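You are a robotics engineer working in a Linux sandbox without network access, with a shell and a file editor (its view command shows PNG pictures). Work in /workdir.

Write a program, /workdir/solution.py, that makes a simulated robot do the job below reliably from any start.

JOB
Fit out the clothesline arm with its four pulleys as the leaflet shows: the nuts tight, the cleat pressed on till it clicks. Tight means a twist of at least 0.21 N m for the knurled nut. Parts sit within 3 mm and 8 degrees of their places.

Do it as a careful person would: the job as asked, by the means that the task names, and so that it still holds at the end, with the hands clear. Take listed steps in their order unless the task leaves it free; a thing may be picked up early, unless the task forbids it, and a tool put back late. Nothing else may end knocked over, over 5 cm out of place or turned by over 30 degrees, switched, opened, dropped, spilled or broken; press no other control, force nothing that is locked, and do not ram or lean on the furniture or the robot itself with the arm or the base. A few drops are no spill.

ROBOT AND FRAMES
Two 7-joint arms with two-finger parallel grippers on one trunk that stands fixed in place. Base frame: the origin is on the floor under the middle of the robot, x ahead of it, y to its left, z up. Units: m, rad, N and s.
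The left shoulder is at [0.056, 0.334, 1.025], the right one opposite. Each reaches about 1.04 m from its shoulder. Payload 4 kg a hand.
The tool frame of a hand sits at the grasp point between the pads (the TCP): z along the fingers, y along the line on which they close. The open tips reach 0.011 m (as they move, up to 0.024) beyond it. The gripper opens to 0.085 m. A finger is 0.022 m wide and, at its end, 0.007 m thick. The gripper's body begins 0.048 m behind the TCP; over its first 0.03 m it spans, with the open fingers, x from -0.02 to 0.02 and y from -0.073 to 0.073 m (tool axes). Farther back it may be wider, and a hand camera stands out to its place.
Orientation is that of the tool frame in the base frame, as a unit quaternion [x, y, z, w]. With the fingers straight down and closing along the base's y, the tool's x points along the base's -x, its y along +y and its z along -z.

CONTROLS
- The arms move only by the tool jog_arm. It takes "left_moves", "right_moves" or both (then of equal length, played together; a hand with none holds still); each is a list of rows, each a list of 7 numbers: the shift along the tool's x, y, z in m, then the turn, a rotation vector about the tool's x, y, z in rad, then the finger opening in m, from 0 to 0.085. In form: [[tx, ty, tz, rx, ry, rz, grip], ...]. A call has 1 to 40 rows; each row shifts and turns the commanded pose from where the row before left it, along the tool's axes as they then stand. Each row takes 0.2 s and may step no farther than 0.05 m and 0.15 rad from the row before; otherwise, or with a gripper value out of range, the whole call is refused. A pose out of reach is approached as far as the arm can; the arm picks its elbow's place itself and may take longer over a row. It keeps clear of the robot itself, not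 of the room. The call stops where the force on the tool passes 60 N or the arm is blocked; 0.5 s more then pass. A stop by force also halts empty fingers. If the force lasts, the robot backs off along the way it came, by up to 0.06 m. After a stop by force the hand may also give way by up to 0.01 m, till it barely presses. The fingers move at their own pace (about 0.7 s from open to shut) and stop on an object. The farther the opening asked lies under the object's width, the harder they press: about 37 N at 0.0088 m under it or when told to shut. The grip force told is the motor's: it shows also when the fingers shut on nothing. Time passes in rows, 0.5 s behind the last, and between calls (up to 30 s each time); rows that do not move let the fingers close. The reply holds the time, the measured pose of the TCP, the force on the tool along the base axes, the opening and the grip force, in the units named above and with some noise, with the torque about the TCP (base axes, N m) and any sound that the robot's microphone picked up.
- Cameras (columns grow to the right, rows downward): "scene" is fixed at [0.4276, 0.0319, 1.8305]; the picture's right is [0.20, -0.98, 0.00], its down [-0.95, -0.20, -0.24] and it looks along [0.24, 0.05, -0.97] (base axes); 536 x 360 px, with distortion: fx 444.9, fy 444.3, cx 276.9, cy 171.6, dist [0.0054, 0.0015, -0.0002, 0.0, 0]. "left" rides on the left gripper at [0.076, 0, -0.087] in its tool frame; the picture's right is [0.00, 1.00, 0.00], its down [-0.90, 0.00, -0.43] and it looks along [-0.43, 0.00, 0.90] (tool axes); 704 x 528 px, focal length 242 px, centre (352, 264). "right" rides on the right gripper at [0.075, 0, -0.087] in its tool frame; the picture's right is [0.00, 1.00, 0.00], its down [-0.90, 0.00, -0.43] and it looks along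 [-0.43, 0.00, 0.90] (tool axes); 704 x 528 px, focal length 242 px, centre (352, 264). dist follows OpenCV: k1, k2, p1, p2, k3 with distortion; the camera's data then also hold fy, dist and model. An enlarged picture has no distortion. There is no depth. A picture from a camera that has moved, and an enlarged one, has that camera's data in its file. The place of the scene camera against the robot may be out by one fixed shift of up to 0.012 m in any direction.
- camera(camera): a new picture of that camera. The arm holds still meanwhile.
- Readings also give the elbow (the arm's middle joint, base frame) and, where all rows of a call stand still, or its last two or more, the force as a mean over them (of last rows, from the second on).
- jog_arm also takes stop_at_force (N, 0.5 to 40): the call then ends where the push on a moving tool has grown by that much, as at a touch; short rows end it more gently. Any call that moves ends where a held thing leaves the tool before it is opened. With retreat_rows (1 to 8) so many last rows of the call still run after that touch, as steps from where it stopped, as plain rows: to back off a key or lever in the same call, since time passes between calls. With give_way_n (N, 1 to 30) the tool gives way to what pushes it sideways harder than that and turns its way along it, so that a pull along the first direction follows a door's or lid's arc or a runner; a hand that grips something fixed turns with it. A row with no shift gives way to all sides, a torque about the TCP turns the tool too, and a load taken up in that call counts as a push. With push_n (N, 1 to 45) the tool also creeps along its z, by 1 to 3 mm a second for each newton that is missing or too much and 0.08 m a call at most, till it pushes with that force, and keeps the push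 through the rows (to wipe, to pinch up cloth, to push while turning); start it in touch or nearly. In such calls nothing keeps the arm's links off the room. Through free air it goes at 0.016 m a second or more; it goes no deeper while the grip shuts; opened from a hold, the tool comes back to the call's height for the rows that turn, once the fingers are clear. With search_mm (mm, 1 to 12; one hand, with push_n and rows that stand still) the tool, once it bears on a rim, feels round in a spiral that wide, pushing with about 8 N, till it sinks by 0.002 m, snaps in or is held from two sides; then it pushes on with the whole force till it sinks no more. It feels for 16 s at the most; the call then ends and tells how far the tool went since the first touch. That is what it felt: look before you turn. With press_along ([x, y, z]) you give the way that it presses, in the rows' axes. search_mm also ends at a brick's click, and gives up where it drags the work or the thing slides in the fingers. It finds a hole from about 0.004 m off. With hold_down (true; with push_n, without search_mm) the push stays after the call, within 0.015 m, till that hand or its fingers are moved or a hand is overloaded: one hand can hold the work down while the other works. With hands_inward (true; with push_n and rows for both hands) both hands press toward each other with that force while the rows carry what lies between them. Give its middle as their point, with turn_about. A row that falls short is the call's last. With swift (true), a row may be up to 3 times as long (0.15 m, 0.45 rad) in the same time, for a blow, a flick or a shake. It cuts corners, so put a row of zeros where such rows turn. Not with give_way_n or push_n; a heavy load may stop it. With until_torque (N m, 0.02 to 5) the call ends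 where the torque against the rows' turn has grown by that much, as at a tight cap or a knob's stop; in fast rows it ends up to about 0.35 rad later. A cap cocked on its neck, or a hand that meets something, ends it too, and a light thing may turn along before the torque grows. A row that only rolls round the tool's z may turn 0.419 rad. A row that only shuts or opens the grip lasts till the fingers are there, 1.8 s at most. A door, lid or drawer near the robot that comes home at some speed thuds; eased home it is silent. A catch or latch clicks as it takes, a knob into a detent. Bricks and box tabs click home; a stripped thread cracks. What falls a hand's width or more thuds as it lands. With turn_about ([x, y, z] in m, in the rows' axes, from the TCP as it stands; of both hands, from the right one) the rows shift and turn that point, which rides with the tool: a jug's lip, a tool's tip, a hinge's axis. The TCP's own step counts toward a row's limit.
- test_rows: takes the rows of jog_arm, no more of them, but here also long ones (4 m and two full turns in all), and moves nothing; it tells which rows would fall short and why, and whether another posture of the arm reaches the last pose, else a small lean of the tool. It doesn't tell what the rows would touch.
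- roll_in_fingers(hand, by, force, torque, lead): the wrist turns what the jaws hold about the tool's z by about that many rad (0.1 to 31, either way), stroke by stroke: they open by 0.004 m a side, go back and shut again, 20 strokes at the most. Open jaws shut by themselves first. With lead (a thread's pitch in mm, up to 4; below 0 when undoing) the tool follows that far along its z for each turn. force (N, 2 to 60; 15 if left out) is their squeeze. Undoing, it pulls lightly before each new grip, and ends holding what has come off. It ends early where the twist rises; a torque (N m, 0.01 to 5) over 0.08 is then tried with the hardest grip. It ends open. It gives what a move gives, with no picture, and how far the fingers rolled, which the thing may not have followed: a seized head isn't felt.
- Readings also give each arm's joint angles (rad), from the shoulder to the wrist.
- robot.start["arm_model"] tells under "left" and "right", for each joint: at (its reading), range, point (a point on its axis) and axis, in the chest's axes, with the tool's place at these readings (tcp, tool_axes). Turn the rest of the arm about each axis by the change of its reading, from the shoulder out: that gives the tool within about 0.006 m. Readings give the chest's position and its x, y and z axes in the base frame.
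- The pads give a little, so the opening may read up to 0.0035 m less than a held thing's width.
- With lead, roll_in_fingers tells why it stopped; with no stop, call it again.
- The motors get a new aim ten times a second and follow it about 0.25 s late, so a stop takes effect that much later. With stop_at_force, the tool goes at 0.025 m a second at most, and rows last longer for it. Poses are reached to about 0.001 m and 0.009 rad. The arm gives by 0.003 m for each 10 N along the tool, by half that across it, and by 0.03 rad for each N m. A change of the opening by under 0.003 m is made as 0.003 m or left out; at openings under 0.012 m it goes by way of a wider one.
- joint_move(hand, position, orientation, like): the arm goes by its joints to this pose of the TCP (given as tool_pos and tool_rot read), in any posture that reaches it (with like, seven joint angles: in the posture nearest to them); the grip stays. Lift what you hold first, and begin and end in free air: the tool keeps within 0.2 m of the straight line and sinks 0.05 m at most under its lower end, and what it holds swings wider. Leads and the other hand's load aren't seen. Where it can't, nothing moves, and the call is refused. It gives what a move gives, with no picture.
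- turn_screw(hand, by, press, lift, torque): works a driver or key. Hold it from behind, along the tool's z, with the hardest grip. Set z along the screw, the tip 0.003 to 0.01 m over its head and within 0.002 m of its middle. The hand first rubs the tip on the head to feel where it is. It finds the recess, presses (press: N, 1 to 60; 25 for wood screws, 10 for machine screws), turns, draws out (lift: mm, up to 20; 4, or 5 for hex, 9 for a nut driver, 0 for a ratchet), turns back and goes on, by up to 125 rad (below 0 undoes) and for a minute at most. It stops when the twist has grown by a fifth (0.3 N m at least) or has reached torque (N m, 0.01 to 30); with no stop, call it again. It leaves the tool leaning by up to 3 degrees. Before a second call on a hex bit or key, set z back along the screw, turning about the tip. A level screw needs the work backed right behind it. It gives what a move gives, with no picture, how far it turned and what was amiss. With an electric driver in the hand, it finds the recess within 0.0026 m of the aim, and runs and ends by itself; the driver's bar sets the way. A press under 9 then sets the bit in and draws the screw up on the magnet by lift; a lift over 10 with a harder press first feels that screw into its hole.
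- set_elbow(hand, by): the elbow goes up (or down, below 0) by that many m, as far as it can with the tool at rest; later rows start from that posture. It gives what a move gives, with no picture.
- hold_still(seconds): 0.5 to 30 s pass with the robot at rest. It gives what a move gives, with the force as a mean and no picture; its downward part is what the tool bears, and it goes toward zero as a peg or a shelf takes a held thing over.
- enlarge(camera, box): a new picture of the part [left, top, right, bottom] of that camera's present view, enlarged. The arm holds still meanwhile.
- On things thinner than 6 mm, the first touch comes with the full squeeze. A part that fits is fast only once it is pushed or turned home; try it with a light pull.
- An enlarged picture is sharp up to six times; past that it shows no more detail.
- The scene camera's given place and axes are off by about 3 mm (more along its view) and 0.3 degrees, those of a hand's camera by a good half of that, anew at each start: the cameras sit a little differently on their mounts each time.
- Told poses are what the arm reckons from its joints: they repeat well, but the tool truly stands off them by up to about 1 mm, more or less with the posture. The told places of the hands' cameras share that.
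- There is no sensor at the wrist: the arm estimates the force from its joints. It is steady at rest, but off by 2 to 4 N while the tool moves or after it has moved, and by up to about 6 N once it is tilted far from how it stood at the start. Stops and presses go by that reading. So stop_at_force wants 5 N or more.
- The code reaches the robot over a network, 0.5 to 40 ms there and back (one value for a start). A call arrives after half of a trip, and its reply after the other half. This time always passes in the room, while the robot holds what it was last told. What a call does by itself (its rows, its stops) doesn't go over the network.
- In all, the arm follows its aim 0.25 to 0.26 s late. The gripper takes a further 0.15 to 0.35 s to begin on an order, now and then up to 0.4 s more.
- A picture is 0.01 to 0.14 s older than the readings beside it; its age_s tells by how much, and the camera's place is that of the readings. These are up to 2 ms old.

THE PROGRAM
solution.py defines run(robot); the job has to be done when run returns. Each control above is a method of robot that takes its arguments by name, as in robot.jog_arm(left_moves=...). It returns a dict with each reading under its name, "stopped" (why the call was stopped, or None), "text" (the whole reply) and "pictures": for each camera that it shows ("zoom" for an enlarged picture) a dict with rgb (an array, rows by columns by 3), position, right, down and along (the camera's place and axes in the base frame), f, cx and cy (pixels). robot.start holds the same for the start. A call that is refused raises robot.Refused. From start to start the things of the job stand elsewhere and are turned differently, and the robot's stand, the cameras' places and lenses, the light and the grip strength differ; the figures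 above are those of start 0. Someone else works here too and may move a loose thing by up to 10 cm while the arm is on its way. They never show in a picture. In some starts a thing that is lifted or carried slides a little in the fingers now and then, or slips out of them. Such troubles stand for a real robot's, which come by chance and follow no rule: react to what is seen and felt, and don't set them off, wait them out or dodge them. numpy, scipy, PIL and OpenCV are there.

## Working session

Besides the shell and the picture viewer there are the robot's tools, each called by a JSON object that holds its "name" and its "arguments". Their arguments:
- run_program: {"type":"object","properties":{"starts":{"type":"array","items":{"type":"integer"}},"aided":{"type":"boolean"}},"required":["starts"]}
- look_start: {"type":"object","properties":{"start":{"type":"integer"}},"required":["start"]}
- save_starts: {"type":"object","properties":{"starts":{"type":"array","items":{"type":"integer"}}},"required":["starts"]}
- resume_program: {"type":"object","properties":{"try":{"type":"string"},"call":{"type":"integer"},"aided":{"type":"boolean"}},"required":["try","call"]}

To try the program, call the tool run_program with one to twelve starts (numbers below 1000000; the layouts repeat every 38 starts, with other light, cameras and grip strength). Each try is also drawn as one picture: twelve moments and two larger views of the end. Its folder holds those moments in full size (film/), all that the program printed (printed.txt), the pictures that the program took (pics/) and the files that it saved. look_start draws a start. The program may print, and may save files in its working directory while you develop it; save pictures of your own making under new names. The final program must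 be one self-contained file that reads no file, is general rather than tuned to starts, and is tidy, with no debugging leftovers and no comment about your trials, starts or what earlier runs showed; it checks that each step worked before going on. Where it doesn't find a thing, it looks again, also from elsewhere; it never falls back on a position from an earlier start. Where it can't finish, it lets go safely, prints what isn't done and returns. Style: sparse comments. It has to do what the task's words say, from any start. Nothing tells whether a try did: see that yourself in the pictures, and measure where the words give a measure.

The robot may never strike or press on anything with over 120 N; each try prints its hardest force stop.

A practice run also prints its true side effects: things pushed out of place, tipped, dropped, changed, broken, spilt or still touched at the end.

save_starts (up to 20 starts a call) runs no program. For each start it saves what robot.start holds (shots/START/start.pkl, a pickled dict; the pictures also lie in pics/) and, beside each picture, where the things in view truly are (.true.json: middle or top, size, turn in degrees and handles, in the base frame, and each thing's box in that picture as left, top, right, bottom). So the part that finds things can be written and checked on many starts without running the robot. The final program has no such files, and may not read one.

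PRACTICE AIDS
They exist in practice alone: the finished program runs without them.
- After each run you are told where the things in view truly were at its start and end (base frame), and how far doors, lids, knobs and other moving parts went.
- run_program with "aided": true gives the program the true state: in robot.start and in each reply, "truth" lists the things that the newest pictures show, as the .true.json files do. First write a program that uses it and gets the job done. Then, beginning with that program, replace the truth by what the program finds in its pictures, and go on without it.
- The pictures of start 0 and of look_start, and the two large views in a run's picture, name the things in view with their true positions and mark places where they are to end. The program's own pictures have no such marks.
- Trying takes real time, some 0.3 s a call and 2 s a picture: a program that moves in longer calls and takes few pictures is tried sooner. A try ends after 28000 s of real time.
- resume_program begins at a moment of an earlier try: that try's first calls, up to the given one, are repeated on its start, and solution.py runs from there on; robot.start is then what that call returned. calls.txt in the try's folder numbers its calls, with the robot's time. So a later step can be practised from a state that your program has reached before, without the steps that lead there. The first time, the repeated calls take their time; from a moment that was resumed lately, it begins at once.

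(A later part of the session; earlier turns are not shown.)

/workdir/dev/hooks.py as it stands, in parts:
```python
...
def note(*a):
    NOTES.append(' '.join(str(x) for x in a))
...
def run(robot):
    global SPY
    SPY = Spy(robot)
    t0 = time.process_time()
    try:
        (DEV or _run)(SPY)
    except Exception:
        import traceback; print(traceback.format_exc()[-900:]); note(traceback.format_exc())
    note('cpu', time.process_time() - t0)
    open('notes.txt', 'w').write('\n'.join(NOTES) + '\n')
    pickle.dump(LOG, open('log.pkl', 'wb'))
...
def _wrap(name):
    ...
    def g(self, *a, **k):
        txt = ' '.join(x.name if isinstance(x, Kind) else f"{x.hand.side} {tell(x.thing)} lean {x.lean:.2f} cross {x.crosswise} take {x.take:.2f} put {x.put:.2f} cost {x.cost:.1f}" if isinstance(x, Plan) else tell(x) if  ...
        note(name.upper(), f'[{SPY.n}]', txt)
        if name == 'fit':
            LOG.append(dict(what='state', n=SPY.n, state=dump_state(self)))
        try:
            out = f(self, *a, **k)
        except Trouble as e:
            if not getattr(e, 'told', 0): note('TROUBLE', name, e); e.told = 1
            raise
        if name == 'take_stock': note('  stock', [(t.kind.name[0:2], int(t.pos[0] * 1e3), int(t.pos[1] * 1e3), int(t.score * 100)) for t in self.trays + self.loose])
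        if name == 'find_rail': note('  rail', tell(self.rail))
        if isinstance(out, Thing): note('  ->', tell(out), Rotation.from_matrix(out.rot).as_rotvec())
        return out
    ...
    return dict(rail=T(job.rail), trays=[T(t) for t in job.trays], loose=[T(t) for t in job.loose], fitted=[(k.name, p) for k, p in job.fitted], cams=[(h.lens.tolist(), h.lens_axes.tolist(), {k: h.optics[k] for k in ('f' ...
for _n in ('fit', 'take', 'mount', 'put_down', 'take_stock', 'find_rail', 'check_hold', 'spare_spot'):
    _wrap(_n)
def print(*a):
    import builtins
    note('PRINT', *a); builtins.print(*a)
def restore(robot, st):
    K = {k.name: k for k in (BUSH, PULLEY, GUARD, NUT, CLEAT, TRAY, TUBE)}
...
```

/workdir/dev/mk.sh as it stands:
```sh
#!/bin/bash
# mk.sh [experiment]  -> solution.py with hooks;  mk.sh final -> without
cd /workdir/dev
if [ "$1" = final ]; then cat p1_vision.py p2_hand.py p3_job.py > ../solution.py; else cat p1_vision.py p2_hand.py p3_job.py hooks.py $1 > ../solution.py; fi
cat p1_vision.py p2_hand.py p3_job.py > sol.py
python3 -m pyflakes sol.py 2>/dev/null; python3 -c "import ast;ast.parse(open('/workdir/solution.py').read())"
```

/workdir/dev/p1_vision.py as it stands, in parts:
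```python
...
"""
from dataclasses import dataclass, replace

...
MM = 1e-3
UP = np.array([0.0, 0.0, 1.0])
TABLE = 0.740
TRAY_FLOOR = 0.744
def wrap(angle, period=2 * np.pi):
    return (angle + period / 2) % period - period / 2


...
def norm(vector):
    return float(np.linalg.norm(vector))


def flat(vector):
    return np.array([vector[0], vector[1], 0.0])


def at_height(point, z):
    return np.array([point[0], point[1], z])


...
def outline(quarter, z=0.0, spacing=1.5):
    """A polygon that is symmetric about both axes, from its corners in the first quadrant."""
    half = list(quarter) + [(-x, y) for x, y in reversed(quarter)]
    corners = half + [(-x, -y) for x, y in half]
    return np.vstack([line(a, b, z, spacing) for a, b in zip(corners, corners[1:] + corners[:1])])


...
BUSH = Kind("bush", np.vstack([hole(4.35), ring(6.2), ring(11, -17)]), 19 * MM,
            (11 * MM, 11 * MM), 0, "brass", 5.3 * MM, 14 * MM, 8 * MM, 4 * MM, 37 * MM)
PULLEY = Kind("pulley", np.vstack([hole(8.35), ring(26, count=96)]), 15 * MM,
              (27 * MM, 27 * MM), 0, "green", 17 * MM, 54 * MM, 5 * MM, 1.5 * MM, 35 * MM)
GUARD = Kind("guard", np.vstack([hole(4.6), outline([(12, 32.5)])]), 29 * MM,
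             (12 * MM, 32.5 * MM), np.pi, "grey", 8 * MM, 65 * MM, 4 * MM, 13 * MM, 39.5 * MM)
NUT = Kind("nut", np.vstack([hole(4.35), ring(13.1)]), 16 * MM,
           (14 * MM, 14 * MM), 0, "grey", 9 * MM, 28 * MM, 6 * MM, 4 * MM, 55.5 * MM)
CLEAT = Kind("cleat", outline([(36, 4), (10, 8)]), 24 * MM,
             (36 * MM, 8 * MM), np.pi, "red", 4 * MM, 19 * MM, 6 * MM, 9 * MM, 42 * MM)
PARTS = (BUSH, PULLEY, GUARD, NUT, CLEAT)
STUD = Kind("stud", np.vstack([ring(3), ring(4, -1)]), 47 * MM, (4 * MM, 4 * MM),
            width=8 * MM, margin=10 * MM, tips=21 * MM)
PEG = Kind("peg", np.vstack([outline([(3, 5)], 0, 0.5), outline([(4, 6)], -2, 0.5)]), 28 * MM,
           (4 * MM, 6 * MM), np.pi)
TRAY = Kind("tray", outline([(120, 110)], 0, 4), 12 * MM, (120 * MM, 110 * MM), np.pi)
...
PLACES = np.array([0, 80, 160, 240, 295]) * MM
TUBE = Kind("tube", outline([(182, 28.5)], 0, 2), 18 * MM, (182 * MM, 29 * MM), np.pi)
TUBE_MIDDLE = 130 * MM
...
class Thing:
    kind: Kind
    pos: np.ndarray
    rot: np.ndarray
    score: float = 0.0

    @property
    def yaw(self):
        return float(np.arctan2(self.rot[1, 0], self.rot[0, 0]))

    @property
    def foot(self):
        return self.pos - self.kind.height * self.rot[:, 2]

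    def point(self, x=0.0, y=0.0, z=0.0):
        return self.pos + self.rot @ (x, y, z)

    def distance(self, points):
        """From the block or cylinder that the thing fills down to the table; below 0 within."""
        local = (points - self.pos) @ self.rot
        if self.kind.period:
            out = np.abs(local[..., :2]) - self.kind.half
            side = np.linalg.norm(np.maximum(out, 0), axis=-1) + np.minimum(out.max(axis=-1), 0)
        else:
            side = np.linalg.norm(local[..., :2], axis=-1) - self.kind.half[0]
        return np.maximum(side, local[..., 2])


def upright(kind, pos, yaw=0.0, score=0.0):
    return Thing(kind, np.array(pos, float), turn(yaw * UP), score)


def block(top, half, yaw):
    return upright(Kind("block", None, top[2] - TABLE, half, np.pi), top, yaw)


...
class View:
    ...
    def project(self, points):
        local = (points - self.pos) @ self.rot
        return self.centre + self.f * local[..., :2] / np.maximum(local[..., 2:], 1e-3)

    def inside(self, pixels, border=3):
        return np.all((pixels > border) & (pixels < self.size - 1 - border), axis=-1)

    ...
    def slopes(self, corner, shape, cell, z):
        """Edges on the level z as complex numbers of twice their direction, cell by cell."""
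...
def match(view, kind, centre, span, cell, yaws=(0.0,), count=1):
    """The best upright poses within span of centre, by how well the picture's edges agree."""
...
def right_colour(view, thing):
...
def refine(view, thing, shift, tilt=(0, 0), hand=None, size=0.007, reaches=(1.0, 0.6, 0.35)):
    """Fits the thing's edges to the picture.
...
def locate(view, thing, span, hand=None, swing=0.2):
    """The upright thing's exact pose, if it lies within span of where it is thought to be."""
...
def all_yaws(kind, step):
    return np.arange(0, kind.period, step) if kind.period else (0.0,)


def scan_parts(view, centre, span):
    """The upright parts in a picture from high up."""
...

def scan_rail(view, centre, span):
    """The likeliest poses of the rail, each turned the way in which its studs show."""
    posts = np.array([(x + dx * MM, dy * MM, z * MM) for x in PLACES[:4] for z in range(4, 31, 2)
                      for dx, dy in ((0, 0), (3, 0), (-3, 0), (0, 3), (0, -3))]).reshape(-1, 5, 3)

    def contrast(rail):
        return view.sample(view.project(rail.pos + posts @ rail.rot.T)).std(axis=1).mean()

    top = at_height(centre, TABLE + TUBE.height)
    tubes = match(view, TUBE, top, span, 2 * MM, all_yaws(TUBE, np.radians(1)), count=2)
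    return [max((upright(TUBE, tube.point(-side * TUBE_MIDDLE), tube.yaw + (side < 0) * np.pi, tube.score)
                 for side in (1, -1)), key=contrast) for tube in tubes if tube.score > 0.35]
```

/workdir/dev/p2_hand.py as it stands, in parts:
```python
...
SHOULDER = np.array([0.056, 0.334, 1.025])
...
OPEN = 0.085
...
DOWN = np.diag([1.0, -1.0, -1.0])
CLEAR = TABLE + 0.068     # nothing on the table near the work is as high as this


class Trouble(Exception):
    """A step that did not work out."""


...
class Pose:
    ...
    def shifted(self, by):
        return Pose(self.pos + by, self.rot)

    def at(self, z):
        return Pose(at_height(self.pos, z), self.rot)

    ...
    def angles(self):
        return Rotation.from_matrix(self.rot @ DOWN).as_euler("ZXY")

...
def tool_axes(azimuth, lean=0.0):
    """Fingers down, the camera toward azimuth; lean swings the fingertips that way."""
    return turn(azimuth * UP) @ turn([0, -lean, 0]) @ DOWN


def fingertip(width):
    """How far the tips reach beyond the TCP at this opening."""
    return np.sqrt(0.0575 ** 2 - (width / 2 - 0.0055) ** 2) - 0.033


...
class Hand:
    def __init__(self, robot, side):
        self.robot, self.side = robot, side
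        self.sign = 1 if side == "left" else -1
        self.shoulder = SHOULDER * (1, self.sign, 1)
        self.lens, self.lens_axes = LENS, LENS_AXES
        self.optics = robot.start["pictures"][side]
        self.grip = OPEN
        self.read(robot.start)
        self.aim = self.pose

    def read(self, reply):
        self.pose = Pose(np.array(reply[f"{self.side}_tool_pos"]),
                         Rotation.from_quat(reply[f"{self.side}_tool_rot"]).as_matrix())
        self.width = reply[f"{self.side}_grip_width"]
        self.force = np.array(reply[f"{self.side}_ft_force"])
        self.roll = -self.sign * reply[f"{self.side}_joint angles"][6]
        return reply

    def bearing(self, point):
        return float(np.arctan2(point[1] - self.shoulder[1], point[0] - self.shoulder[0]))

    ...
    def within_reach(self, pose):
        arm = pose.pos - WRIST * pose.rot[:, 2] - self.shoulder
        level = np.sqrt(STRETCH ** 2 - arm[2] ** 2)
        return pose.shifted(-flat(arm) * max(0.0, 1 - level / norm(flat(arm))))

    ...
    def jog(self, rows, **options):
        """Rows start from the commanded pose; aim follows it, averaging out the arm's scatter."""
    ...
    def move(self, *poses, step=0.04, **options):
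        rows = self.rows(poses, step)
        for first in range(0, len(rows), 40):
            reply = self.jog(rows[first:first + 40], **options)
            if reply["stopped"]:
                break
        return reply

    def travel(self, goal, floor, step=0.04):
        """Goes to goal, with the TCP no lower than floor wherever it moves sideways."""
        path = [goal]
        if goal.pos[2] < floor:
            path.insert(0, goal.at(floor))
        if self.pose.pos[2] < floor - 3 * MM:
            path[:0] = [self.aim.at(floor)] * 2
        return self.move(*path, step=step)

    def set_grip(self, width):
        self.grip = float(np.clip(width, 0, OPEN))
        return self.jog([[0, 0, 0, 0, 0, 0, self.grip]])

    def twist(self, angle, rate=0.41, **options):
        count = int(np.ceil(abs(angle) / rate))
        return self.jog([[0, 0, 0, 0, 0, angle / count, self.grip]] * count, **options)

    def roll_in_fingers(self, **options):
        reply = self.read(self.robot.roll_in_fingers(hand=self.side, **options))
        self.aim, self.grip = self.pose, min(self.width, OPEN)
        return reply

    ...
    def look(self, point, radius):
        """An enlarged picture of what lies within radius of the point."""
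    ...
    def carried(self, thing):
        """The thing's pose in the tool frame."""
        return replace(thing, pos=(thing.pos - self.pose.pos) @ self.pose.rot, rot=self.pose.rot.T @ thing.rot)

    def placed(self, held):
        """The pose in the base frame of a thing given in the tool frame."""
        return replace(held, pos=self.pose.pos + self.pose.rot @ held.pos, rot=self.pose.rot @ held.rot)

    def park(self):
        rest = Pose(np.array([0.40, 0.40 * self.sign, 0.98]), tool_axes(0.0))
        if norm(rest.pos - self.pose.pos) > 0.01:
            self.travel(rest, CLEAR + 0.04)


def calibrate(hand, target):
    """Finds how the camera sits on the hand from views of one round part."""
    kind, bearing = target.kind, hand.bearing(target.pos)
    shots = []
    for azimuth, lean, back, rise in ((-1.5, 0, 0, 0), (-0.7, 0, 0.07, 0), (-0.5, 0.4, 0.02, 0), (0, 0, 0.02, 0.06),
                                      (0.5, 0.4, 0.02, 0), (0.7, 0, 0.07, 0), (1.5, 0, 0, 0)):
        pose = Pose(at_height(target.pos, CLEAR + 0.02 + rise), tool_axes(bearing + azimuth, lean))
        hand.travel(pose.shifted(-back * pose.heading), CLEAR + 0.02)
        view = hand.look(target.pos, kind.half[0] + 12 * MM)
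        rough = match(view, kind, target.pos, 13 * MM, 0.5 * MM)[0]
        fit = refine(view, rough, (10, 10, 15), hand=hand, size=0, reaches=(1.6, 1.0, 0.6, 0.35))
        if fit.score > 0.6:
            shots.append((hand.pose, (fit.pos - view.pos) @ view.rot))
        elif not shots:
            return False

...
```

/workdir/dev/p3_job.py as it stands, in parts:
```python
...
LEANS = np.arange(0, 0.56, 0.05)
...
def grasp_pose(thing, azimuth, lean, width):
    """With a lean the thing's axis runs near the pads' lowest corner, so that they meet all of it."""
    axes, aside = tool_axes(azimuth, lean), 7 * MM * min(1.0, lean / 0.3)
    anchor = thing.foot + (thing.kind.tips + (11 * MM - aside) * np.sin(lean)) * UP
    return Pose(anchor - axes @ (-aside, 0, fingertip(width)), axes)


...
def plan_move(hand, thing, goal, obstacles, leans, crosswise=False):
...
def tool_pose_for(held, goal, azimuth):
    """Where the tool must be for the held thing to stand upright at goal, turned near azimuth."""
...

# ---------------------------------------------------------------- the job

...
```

```bash
cd /workdir/dev; python3 - <<'E'
s=open('p2_hand.py').read()
s=s.replace('''        self.grip = OPEN
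        self.read(robot.start)
''','''        self.grip = OPEN
        self.held = None      # the pose in the tool frame of what the hand carries
        self.clicks = 0
        self.read(robot.start)
''')
s=s.replace('''        self.force = np.array(reply[f"{self.side}_ft_force"])
''','''        self.clicks += bool(re.search("heard:.*(click|snap)", reply["text"]))
''')
s=s.replace('''        return self.move(*path, step=step)
''','''        stopped = self.move(*path, step=step)["stopped"]
        if stopped or norm(self.pose.pos - self.within_reach(goal).pos) > 5 * MM:
            raise Trouble(f"the {self.side} hand did not get there: {stopped or 'out of reach'}")

    def lower(self, goal, force, step=2.5 * MM):
        """Goes down toward goal till it pushes with force; returns how far above goal it ends."""
        self.move(goal.shifted(-(MM + 0.35 * MM * force) * UP), step=step, stop_at_force=force)
        return self.pose.pos[2] - goal.pos[2]

    def rise(self, z):
        if self.pose.pos[2] < z - 3 * MM:
            self.move(self.aim.at(z), step=0.02)
''')
i=s.index("    def twist(");j=s.index("    def roll_in_fingers(")
s=s[:i]+'''    def turn_rows(self, angle, grip):
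        count = int(np.ceil(abs(angle) / 0.41))
        return [[0, 0, 0, 0, 0, angle / count, grip]] * count

'''+s[j:]
s=s.replace("np.array([0.40, 0.40 * self.sign, 0.98])","np.array([0.38, 0.50 * self.sign, 0.98])")
s=s.replace("CLEAR = TABLE + 0.068     # nothing on the table near the work is as high as this","CLEAR = TABLE + 0.068     # nothing on the table near the work is as high as this\nHOVER = CLEAR + 0.025     # for the TCP of an empty hand")
s=s.replace("self.travel(rest, CLEAR + 0.04)","self.travel(rest, HOVER + 0.02)").replace("CLEAR + 0.02 + rise","HOVER + rise").replace("pose.heading), CLEAR + 0.02)","pose.heading), HOVER)")
s=s.replace('''    def placed(self, held):
        """The pose in the base frame of a thing given in the tool frame."""
        return replace(held, pos=self.pose.pos + self.pose.rot @ held.pos, rot=self.pose.rot @ held.rot)
''','''    @property
    def load(self):
        """The pose in the base frame of what the hand carries."""
        held = self.held
        return replace(held, pos=self.pose.pos + self.pose.rot @ held.pos, rot=self.pose.rot @ held.rot)
''')
open('p2_hand.py','w').write(s)
s=open('p1_vision.py').read()
s=s.replace("from dataclasses import","import re\nfrom dataclasses import")
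s=s.replace('outline([(36, 4), (10, 8)]), 24 * MM','outline([(36, 4), (10, 8)]), 23.5 * MM').replace("9 * MM, 42 * MM)","9 * MM, 41.5 * MM)")
open('p1_vision.py','w').write(s)

s=open('p3_job.py').read()
i=s.index("# ---------------------------------------------------------------- the job")
s=s[:i]+'''# ---------------------------------------------------------------- what is where

LEFT_SIDE, RIGHT_SIDE, MIDDLE = (0.62, 0.32), (0.62, -0.24), (0.64, 0.06)
ELSEWHERE = ((0.52, 0.46), (0.52, -0.38), (0.52, -0.02), (0.74, 0.40), (0.74, -0.30), (0.74, 0.12))


def places_of(kind):
    return (4,) if kind is CLEAT else (0, 1, 2, 3)


class Bench:
    """Knows where the rail, the trays and the parts are, and finds them again."""

    def __init__(self, robot):
        self.left, self.right = self.hands = Hand(robot, "left"), Hand(robot, "right")
        self.rail, self.table_view = None, None
        self.trays, self.loose, self.fitted = [], [], []

    def use(self, hand):
        (self.right if hand is self.left else self.left).park()
        return hand

    def overview(self, station):
        x, y = station
        hand = self.use(self.left if y > 0 else self.right)
        hand.travel(Pose(np.array([x - 0.17, y, 1.05]), tool_axes(0.0, 0.35)), HOVER + 0.03)
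        return hand.look(np.array([x, y, TABLE]), 0.24)

    def take_stock(self, station):
        view, centre, span = self.overview(station), np.array([*station, TABLE]), (0.25, 0.37)
        tray = match(view, TRAY, centre + TRAY.height * UP, span, 2 * MM, all_yaws(TRAY, np.radians(1.5)))[0]
        if tray.score > 0.6:
            self.trays = [other for other in self.trays if other.distance(tray.foot) > 0] + [tray]
        found = [thing for thing in scan_parts(view, centre, span) if not self.on_rail(thing)]
        unseen = [thing for thing in self.loose if not view.inside(view.project(thing.pos), 50)]
        self.loose = found + [thing for thing in unseen if all(other.distance(thing.foot) > 0 for other in found)]

    def parts(self, kind):
        return [thing for thing in self.loose if thing.kind is kind]

    def search(self, kind):
        """Looks from one place after another till all the loose parts of this kind are seen."""
        wanted = sum((kind, place) not in self.fitted for place in places_of(kind))
        sides = (LEFT_SIDE, MIDDLE, RIGHT_SIDE)
        for count, station in enumerate((sides if kind in (BUSH, PULLEY) else sides[::-1]) + ELSEWHERE):
            self.take_stock(station)
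            if len(self.parts(kind)) >= (wanted if count < 2 else 1):
                return

    def on_rail(self, thing):
        return any(norm(flat(thing.pos - self.seat(kind, place).pos)) < 0.025 for kind, place in self.fitted)

    def floor(self, point):
        return TRAY_FLOOR if any(tray.distance(at_height(point, TABLE)) < 0 for tray in self.trays) else TABLE

    def post(self, place):
        kind = PEG if place == 4 else STUD
        return upright(kind, at_height(self.rail.point(PLACES[place]), TABLE + kind.height), self.rail.yaw)

    def seat(self, kind, place):
        yaw = self.rail.yaw + (np.pi / 2 if kind is CLEAT else 0)
        return upright(kind, at_height(self.rail.point(PLACES[place]), TABLE + kind.seat), yaw)

    def obstacles(self, but_place=None):
        x, y = TRAY.half[0] - 3 * MM, TRAY.half[1] - 3 * MM
        rims = [block(tray.point(*middle), half, tray.yaw) for tray in self.trays for side in (-1, 1)
                for middle, half in (((side * x, 0), (3 * MM, y)), ((0, side * y), (x, 3 * MM)))]
        rail = [block(self.rail.point(TUBE_MIDDLE), TUBE.half, self.rail.yaw),
                block(at_height(self.rail.point(-0.054), TABLE + 0.06), (0.002, 0.045), self.rail.yaw)]
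        posts = [self.post(place) for place in range(5) if place != but_place]
        fitted = [self.seat(kind, place) for kind, place in self.fitted if place != but_place]
        return rims + rail + posts + fitted + self.loose

    def sight_post(self, hand, place):
        post = self.post(place)
        found = locate(hand.look(post.pos, 22 * MM), post, 10 * MM, hand, swing=0.1)
        return found if found.score > 0.5 else None

    def find_rail(self):
        """Finds the rail from high up, then takes its line from two studs seen closely."""
        before = self.rail
        for station in (MIDDLE, (0.60, 0.16), (0.66, -0.06)):
            self.table_view = self.overview(station)
            for self.rail in scan_rail(self.table_view, np.array([*station, TABLE]), (0.22, 0.22), before):
                if self.align_rail():
                    return
        self.rail = before
        raise Trouble("the clothesline arm was not found")

    def align_rail(self):
        hand, tips = self.use(self.left), []
        for place in (0, 2):
            post = self.post(place)
            pose = Pose(at_height(post.pos, HOVER + 0.01), tool_axes(hand.bearing(post.pos), 0.25))
            hand.travel(pose.shifted(-0.06 * pose.heading), HOVER + 0.01)
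            found = self.sight_nut(hand, place) if (NUT, place) in self.fitted else self.sight_post(hand, place)
            if found is None:
                return False
            tips.append(found.pos)
        along = flat(tips[1] - tips[0])
        if abs(norm(along) - PLACES[2]) > 3 * MM:
            return False
        self.rail = upright(TUBE, at_height(tips[0], TABLE + TUBE.height), np.arctan2(along[1], along[0]))
        return True

    def sight_nut(self, hand, place):
        nut = self.seat(NUT, place)
        found = locate(hand.look(nut.pos, 30 * MM), nut, 10 * MM, hand)
        return found if found.score > 0.5 else None

    def get_ready(self):
        for hand, kind, side in ((self.right, NUT, RIGHT_SIDE), (self.left, PULLEY, LEFT_SIDE)):
            for attempt, aside in enumerate((0, 0, 0.1, -0.1)):
                self.take_stock((side[0], side[1] + aside))
                targets = sorted(self.parts(kind), key=lambda thing: norm(thing.pos - hand.shoulder))
                if targets and calibrate(self.use(hand), targets[attempt % 2 % len(targets)]):
                    break
            else:
                raise Trouble(f"no {kind.name} was seen clearly")
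            self.take_stock(side)
        self.find_rail()

    def spare_spot(self, kind):
        """A bare place on the table that both hands reach."""
        corner, shape, cell = np.array([0.36, -0.25]), (120, 170), 3 * MM
        edges, seen = self.table_view.slopes(corner, shape, cell, TABLE)
        bare = cv2.distanceTransform(((np.abs(edges) < 0.02 ** 2) & seen).astype(np.uint8), cv2.DIST_L2, 5) * cell
        spots = np.stack(np.broadcast_arrays(corner[0] + cell * np.arange(shape[0])[:, None],
                                             corner[1] + cell * np.arange(shape[1])[None], TABLE), -1)
        room = np.min([thing.distance(spots) for thing in self.obstacles() + self.trays], axis=0)
        far = np.max([np.linalg.norm((spots - hand.shoulder)[..., :2], axis=-1) for hand in self.hands], axis=0)
        merit = np.minimum(bare, 0.06) + np.minimum(room, 0.08) - 0.1 * np.abs(far - 0.6) - (far > 0.68)
        best = spots[np.unravel_index(merit.argmax(), shape)]
        return upright(kind, best + kind.height * UP, self.seat(kind, 0).yaw)


# ---------------------------------------------------------------- the job

PITCH = 1.25 * MM
NUT_TORQUE = 0.33
STROKE = 4.6
PUSHING_WIDTH = {BUSH: 16 * MM, PULLEY: 24 * MM, GUARD: 24 * MM, CLEAT: 0.0}


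class Job(Bench):

    # ------------------------------------------------------------ gripping and carrying

    def grip(self, hand, thing, azimuth, lean, width):
        pose = grasp_pose(thing, azimuth, lean, width)
        hand.travel(pose.shifted((thing.kind.height - thing.kind.tips + 6 * MM) * UP), HOVER)
        hand.move(pose, step=0.005, stop_at_force=8)
        if hand.pose.pos[2] > pose.pos[2] + 2.5 * MM:
            raise Trouble(f"the fingers met something beside the {thing.kind.name}")
        hand.set_grip(0)
        if not -4.5 * MM < hand.width - width < 2.5 * MM:
            hand.set_grip(max(width, hand.width) + 10 * MM)
            raise Trouble(f"the {thing.kind.name} was not gripped")

    def take(self, plan):
        hand, thing, kind = self.use(plan.hand), plan.thing, plan.thing.kind
        thing.pos = at_height(thing.pos, self.floor(thing.pos) + kind.height)
        pose = grasp_pose(thing, plan.take, plan.lean, plan.width)
        hand.grip = min(OPEN, plan.width + 2 * kind.margin)
        hand.travel(pose.at(HOVER).shifted(-0.07 * pose.heading), HOVER)
        view = hand.look(thing.pos, max(kind.half) + 15 * MM)
        found = locate(view, thing, 12 * MM, hand)
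        if found.score < 0.55 or not right_colour(view, found):
            raise Trouble(f"the {kind.name} is not where it was")
        azimuth = plan.take + wrap(found.yaw - thing.yaw)
        thing.pos, thing.rot = at_height(found.pos, thing.pos[2]), found.rot
        self.grip(hand, thing, azimuth, plan.lean, plan.width)
        self.loose.remove(thing)
        hand.held = hand.carried(thing)
        hand.held.pos[1] = 0.0
        found = refine(hand.look(thing.pos, max(kind.half) + 8 * MM), hand.load, (0.7, 0.7, 0.5), hand=hand)
        hand.held = hand.carried(found)
        if found.score < 0.6:
            self.check_hold(hand)

    def check_hold(self, hand):
        """Looks how the load sits in the fingers by now."""
        load = hand.load
        view = hand.look(load.pos, max(load.kind.half) + 8 * MM)
        found = refine(view, load, (0.15, 0.15, 0.3), hand=hand)
        if found.score < max(0.6, 0.85 * load.score) or norm(found.pos - load.pos) > 0.6 * MM:
            tries = [refine(view, replace(load, pos=load.pos - drop * MM * UP), (1.5, 1.5, 2), (0.08, 0.08), hand,
                            reaches=(2.0, 1.4, 1.0, 0.6, 0.35)) for drop in (0, 2.5, 5, 7.5, 10)]
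            found = max(tries + [found], key=lambda thing: thing.score)
        if found.score < 0.5:
            raise Trouble(f"the {load.kind.name} has slid in the fingers")
        hand.held = hand.carried(found)

    def carrying_height(self, hand):
        return CLEAR + hand.pose.pos[2] - hand.load.foot[2]

    def let_go(self, hand):
        hand.set_grip(hand.width + 7 * MM)
        hand.held = None
        hand.rise(HOVER)

    def put_down(self, hand, goal, azimuth):
        hand.travel(tool_pose_for(hand.held, goal, azimuth).shifted(15 * MM * UP), self.carrying_height(hand), 0.03)
        self.check_hold(hand)
        hand.lower(tool_pose_for(hand.held, goal, azimuth), 5)
        self.let_go(hand)
        self.loose.append(goal)

    # ------------------------------------------------------------ mounting

    def thread_on(self, hand, place, azimuth):
        """Lowers the load onto its post till it meets something; returns the tool's pose at the seat."""
        kind = hand.held.kind
        for attempt in range(5):
            height = self.carrying_height(hand)
            pose = tool_pose_for(hand.held, self.seat(kind, place), azimuth)
            hand.travel(pose.at(height).shifted(-0.075 * pose.heading), height, 0.03)
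            post = self.sight_post(hand, place)
            if post is None or norm(post.pos - self.post(place).pos) > 5 * MM:
                raise Trouble("the clothesline arm is not where it was")
            self.rail.pos += flat(post.pos - self.post(place).pos)
            self.check_hold(hand)
            seat = self.seat(kind, place)
            pose = tool_pose_for(hand.held, seat, azimuth)
            entry = post.pos[2] - seat.foot[2] if kind is not GUARD else post.pos[2] - seat.pos[2] + 2.5 * MM
            hand.travel(pose.shifted((post.pos[2] - seat.foot[2] + 4 * MM) * UP), height, 0.025)
            self.check_hold(hand)
            pose = tool_pose_for(hand.held, seat, azimuth)
            hand.move(pose.at(hand.aim.pos[2] - MM))
            gap = hand.lower(pose, 6)
            print(kind.name, place, "gap", gap / MM, "entry", entry / MM, (hand.pose.pos - pose.pos) / MM)
            if gap < entry + (0.3 if kind is NUT else -2.5) * MM:
                return pose
        raise Trouble(f"the {kind.name} does not go onto its post")

    def inspect(self, hand, kind, place):
        """How far above its seat the part on this post sits, or None if it is not there."""
        seat = self.seat(kind, place)
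        view = hand.look(seat.pos + 5 * MM * UP, max(kind.half) + 18 * MM)
        tries = [refine(view, replace(seat, pos=seat.pos + above * MM * UP), (0.5, 0.5, 2), hand=hand,
                        reaches=(1.6, 1.0, 0.6, 0.35)) for above in range(0, 22, 3)]
        found = max(tries, key=lambda thing: thing.score)
        return found.pos[2] - seat.pos[2] if found.score > 0.45 else None

    def push_home(self, hand, kind, place, above, force):
        """Presses on the part with the fingertips."""
        seat, width = self.seat(kind, place), PUSHING_WIDTH[kind]
        top = seat.foot + 2 * MM * UP if kind is BUSH else seat.pos
        axes = tool_axes(hand.aim.angles[0], min(-hand.aim.angles[2], 0.3))
        pose = Pose(top - axes @ (-11 * MM * (axes[2, 0] > 0.05), 0, fingertip(width)), axes)
        hand.set_grip(width)
        hand.travel(pose.shifted((above + 5 * MM) * UP), HOVER)
        hand.lower(pose, min(force, 40))
        if force > 40:
            hand.move(pose.shifted(-0.3 * MM * force * UP), step=2 * MM)
        hand.rise(HOVER)
        hand.set_grip(max(kind.half) * 2 + 10 * MM)

    def mount(self, plan, place):
        hand, kind = plan.hand, plan.thing.kind
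        clicks = hand.clicks
        pose = self.thread_on(hand, place, plan.put)
        if kind is NUT:
            return self.screw(hand, place)

        def pending(above):
            return hand.clicks == clicks if kind is CLEAT else above > 1.5 * MM

        for force in (20, 28):
            if pending(hand.pose.pos[2] - pose.pos[2]):
                hand.lower(pose, force)
        self.let_go(hand)
        for force in (30, 40, 52, None):
            above = self.inspect(hand, kind, place)
            print("above", above, "clicks", hand.clicks - clicks)
            if above is None:
                raise Trouble(f"the {kind.name} did not stay on its post")
            if not pending(above):
                return None
            if force:
                self.push_home(hand, kind, place, above, force)
        raise Unfinished(f"the {kind.name} does not go home")

    def screw(self, hand, place):
        """Runs the nut down in long strokes, then tightens it by feel."""
        seat = self.seat(NUT, place)
        firm, slack = NUT.width - 3 * MM, NUT.width + 8 * MM
        to_go = 2 * np.pi * (STUD.height + NUT.height - NUT.seat - 1.6 * MM) / PITCH
        stroke = STROKE / 2 + wrap(hand.aim.angles[0] - hand.bearing(seat.pos))
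        hand.held = None
        while to_go > 1:
            stroke = min(stroke, to_go)
            to_go -= stroke
            back = min(STROKE, max(to_go, 3.0))
            rows = ([[0, 0, 0, 0, 0, 0, firm], [0, 0, PITCH * stroke / (2 * np.pi), 0, 0, 0, firm]]
                    + hand.turn_rows(stroke, firm) + [[0, 0, 0, 0, 0, 0, slack]] + hand.turn_rows(-back, slack))
            hand.grip = slack
            if hand.jog(rows)["stopped"]:
                break
            stroke = back
        for _ in range(5):
            reply = hand.roll_in_fingers(by=31, lead=PITCH / MM, torque=NUT_TORQUE)
            tight = "torque asked" in (reply["stopped"] or "")
            if tight:
                break
        hand.rise(HOVER)
        above = self.inspect(hand, NUT, place)
        print("above", above, "tight", tight)
        if above is None:
            raise Trouble("the nut did not stay on its stud")
        if not tight or above > 2.5 * MM:
            raise Unfinished("a nut does not come tight")

    # ------------------------------------------------------------ the steps

    def bring_rail_near(self):
        """Drags the rail closer if some stud is out of reach for an upright hand."""
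        studs = np.array([self.post(place).foot for place in range(4)])

        def farthest(shift):
            return np.min([np.linalg.norm((studs + shift - hand.shoulder)[:, :2], axis=1)
                           for hand in self.hands], axis=0).max()

        if farthest(np.zeros(3)) < 0.695:
            return
        corners = np.array([self.rail.point(x, y, -TUBE.height) for x, half in ((-0.056, 0.045), (0.313, 0.029))
                            for y in (-half, 0, half)])

        def cost(shift):
            swept = corners + np.linspace(0.3, 1, 5)[:, None, None] * shift
            room = min((tray.distance(swept).min() for tray in self.trays), default=1.0)
            return norm(shift) + 30 * max(0, farthest(shift) - 0.68) + 5 * max(0, 8 * MM - room)

        shift = min((np.array([x, y, 0]) * MM for x in range(-160, 1, 5) for y in range(-60, 61, 5)), key=cost)
        handle = ([self.post(1)] + [self.seat(kind, 1) for kind, place in self.fitted if place == 1])[-1]
        plans = [plan for hand in self.hands
                 for plan in plan_move(hand, handle, handle, self.obstacles(but_place=1), LEANS)]
        if not plans:
            raise Trouble("the clothesline arm is out of reach")
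        plan = min(plans, key=lambda plan: plan.cost)
        hand = self.use(plan.hand)
        hand.grip = min(OPEN, plan.width + 2 * handle.kind.margin)
        self.grip(hand, handle, plan.take, plan.lean, plan.width)
        hand.move(hand.aim.shifted(shift), step=0.008)
        self.let_go(hand)
        self.find_rail()

    def try_to_fit(self, kind, place):
        self.bring_rail_near()
        if not self.parts(kind):
            raise Trouble(f"no loose {kind.name} is in sight")
        seat, obstacles = self.seat(kind, place), self.obstacles(but_place=place)

        def direct(parts):
            return [plan for hand in self.hands for thing in parts
                    for plan in plan_move(hand, thing, seat, obstacles, (0.0,) if kind is NUT else LEANS)]

        plans = direct(self.parts(kind))
        if not plans:
            spot = self.spare_spot(kind)
            plans = [plan for hand in self.hands for thing in self.parts(kind) for crosswise in {False, kind is GUARD}
                     for plan in plan_move(hand, thing, spot, self.obstacles(), LEANS, crosswise)]
            if not plans or not direct([spot]):
                raise Trouble(f"no {kind.name} can be brought to its place")
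            plan = min(plans, key=lambda plan: plan.cost)
            self.take(plan)
            self.put_down(plan.hand, spot, plan.put)
            plans = direct([spot])
        plan = min(plans, key=lambda plan: plan.cost)
        self.take(plan)
        self.mount(plan, place)

    def free_hands(self):
        """Sets down what is still held and lifts the hands off the work."""
        for hand in self.hands:
            if hand.held is not None and hand.width > 0.5 * min(hand.held.kind.half):
                spot = self.spare_spot(hand.held.kind)
                pose = tool_pose_for(hand.held, spot, hand.aim.angles[0])
                height = self.carrying_height(hand)
                hand.move(hand.aim.at(height + 0.01), pose.at(height + 0.01), pose.shifted(0.02 * UP), step=0.03)
                hand.lower(pose, 5)
                self.let_go(hand)
            hand.held = None
            hand.rise(HOVER)

    def fit(self, kind, place):
        for attempts_left in range(5, -1, -1):
            try:
                if attempts_left < 5:
                    self.find_rail()
                    self.search(kind)
                self.try_to_fit(kind, place)
                self.fitted.append((kind, place))
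                return
            except Trouble as trouble:
                if not attempts_left:
                    raise Unfinished(trouble) from trouble
                print(f"{trouble}; trying again")
                self.free_hands()


def run(robot):
    job = Job(robot)
    steps = [(kind, place) for kind in PARTS for place in places_of(kind)]
    try:
        job.get_ready()
        for kind, place in steps:
            job.fit(kind, place)
    except (Trouble, Unfinished, robot.Refused) as reason:
        missing = ", ".join(f"{kind.name} {place + 1}" for kind, place in steps if (kind, place) not in job.fitted)
        print(f"Stopped: {reason}. Not fitted: {missing}.")
    job.free_hands()
    for hand in job.hands:
        hand.rise(HOVER + 0.08)
'''
open('p3_job.py','w').write(s)
s=open('p2_hand.py').read()
s=s.replace('''    """A step that did not work out."""
''','''    """A step that did not work out and is worth another try."""


class Unfinished(Exception):
    """The job cannot go on."""
''')
open('p2_hand.py','w').write(s)
s=open('p1_vision.py').read()
s=s.replace("def scan_rail(view, centre, span):","def scan_rail(view, centre, span, before=None):").replace('''each turned the way in which its studs show."""''','''each turned as it was before or else as its studs show."""''')
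s=s.replace('''    def contrast(rail):
''','''    def merit(rail):
        if before is not None:
            return np.cos(rail.yaw - before.yaw)
''').replace("key=contrast","key=merit")
open('p1_vision.py','w').write(s)
s=open('hooks.py').read()
s=s.replace("('fit', 'take', 'mount', 'put_down', 'take_stock', 'find_rail', 'check_hold', 'spare_spot')","('fit', 'take', 'mount', 'put_down', 'take_stock', 'find_rail', 'check_hold', 'spare_spot', 'push_home', 'free_hands', 'inspect')")
s=s.replace("        if isinstance(out, Thing):","        if name in ('take', 'check_hold'):\n            h = a[0].hand if name == 'take' else a[0]; note('  held', h.held.kind.name, h.held.pos * 1e3, Pose(0, h.held.rot.T).angles, f's{h.held.score:.2f} w{h.width * 1e3:.1f}')\n        if isinstance(out, Thing):")
s=s.replace('''    note('PRINT', *a); builtins.print(*a)''','''    note('PRINT', *a)
    if len(a) == 1: builtins.print(*a)''')
s=s.replace("'rb'","'rb'").replace("    open('notes.txt', 'w')","    note('TRUTH', [(t['name'][-6:], [int(round(c * 1e3)) for c in t['centre']], t['tilt']) for t in SPY.truth or []])\n    open('notes.txt', 'w')")
open('hooks.py','w').write(s)
E
./mk.sh; cat > t8.py <<'E'
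# offline planning check on the saved layouts
import json,glob
from sol import *
np.set_printoptions(precision=2,suppress=True,linewidth=200)
K={'pulley bush':BUSH,'line pulley':PULLEY,'line guard':GUARD,'knurled nut':NUT}
for s in range(20):
    T={}
    for f in glob.glob(f'../shots/{s}/pics/*.true.json'):
        for t in json.load(open(f))['things']: T[(t['name'],tuple(t['centre']))]=t
    job=Job.__new__(Job);job.hands=[]
    for side,sg in(('left',1),('right',-1)):
        h=Hand.__new__(Hand);h.side=side;h.sign=sg;h.shoulder=SHOULDER*(1,sg,1);job.hands.append(h)
    job.trays=[];job.loose=[];job.fitted=[]
    for t in T.values():
        c=np.array(t['centre']);y=np.radians(t['yaw'])
        if t['name'] in K: job.loose.append(upright(K[t['name']],at_height(c,TRAY_FLOOR+K[t['name']].height),y))
        elif 'arm' in t['name']: job.rail=upright(TUBE,at_height(c-0.1285*np.array([np.cos(y),np.sin(y),0]),TABLE+TUBE.height),y)
    far=lambda:max(min(norm(flat(job.post(p).pos-h.shoulder)) for h in job.hands) for p in range(4))
    txt=f'{s} far {far():.3f} '
    if far()>0.695:
        txt+='H'+str(len([p for h in job.hands for p in plan_move(h,job.post(1),job.post(1),job.obstacles(1),LEANS)]))+' '
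        while far()>0.68: job.rail.pos[0]-=0.005
    for k in PARTS[:4]:
        txt+=' |'
        for p in range(4):
            if not job.parts(k): continue
            seat=job.seat(k,p);ob=job.obstacles(p)
            D=lambda P:[pl for h in job.hands for t in P for pl in plan_move(h,t,seat,ob,(0.0,) if k is NUT else LEANS)]
            pl=D(job.parts(k));tag=''
            if not pl:
                spot=upright(k,[job.rail.pos[0]-0.12,0.02,TABLE+k.height],job.rail.yaw)
                pl=[q for h in job.hands for t in job.parts(k) for cr in {False,k is GUARD} for q in plan_move(h,t,spot,job.obstacles(),LEANS,cr)]
                if not pl: txt+=' XX';continue
                q=min(pl,key=lambda q:q.cost);job.loose.remove(q.thing);tag=f"{q.hand.side[0]}{q.lean*100:.0f}{'x'*q.crosswise}>"
                pl=D([spot])
                if not pl: txt+=' '+tag+'XX';continue
            q=min(pl,key=lambda q:q.cost)
            if not tag: job.loose.remove(q.thing)
            job.fitted.append((k,p));txt+=f" {tag}{q.hand.side[0]}{q.lean*100:.0f}"+(f"({q.cost:.0f})" if q.cost>6 else '')
    print(txt)
E
time python3 t8.py
```

```text
0 far 0.709 H18  | l0 l0 l0 l5 | l0 l0 l10 l15 | r0>l0 r45 r20 r0 | r0>l0 r0>l0 r0>l0
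1 far 0.695  | l0 l0 l0 l5 | l0 l0 l0 l5 | l55 r0x>l0 r40 r15 | r0>l0 r0>l0 r0>l0
2 far 0.703 H20  | l0 l0 l0 l10 | l0 l0 l0 l10 | r45 r20 r0 r0 | r0>l0 r0>l0 r0
3 far 0.764 H13  | l0 l0 l0 l10 | l0 l0 l10 l15 | r5x>l0 r10x>l0 r10x>l0 r15x>r0 | r0>l0 r0>l0 r0>l0
4 far 0.696 H20  | l0 l0 l0 l10 | l0 l0 l0 l10 | r55 r30 r5 r0 | r0>l0 r0>l0 r0
5 far 0.692  | l0 l0 l0 l5 | l0 l0 l0 l5 | l55 r45 r20 r0 | r0>l0 r0>l0 r0>l0
6 far 0.699 H21  | l0 l0 l0 l5 | l0 l0 l0 l5 | l45 r20 r0 r0 | r0>l0 r0>l0 r0
7 far 0.645  | l0 l0 l0 l0 | l0 l0 l0 l0 | l20 r10 r0 r0 | l0 r0>l0 r0
8 far 0.624  | l0 l0 l0 l0 | l0 l0 l0 l0 | l5 l25 r5 r0 | l0 l0 r0
9 far 0.779 H16  | l0 l0 l0 l0 | l0 l0 l0 l5 | r50 r25 r0 r0 | r0>l0 r0>l0 r0
10 far 0.575  | l0 l0 l0 l0 | l0 l0 l0 l0 | l20 r0 r0 r0 | l0 r0 r0
11 far 0.600  | l0 l0 l0 l0 | l0 l0 l0 l0 | r0 r0 r0 r0 | r0 r0 r0
12 far 0.643  | l0 l0 l0 l10 | l0 l0 l0 l10 | r25 r0 r0 r0 | r0>l0 r0 r0
13 far 0.689  | l0 l0 l0 l10 | l0 l0 l0 l10 | r55 r30 r0 r0 | r0>l0 r0>l0 r0
14 far 0.655  | l0 l0 l0 l0 | l0 l0 l0 l0 | l25 l40 r15 r0 | l0 r0>l0 r0>l0
15 far 0.762 H15  | l0 l0 l15 r20 | l0 l0 l15 l30 | r20 r0 r25 r40 | r0>l0 r0 r0
16 far 0.709 H17  | l0 l0 l0 l0 | l0 l0 l0 l0 | r0>l0 r45 r20 r0 | r0>l0 r0>l0 r0>l0
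17 far 0.604  | l0 l0 l0 r0 | l0 l0 l0 l10 | r0 r0 r0 r0 | r0 r0 r0
18 far 0.728 H18  | l0 l5 l20 r25 | l0 l5 l20 l40 | r5 r0 r0 r5 | r0>l0 r0 r0
19 far 0.740 H19  | l0 l0 l0 l15 | l0 l0 l15 l20 | r35 r10 r0 r0 | r0>l0 r0>l0 r0
real	0m44.796s
user	0m44.411s
sys	0m0.087s
```

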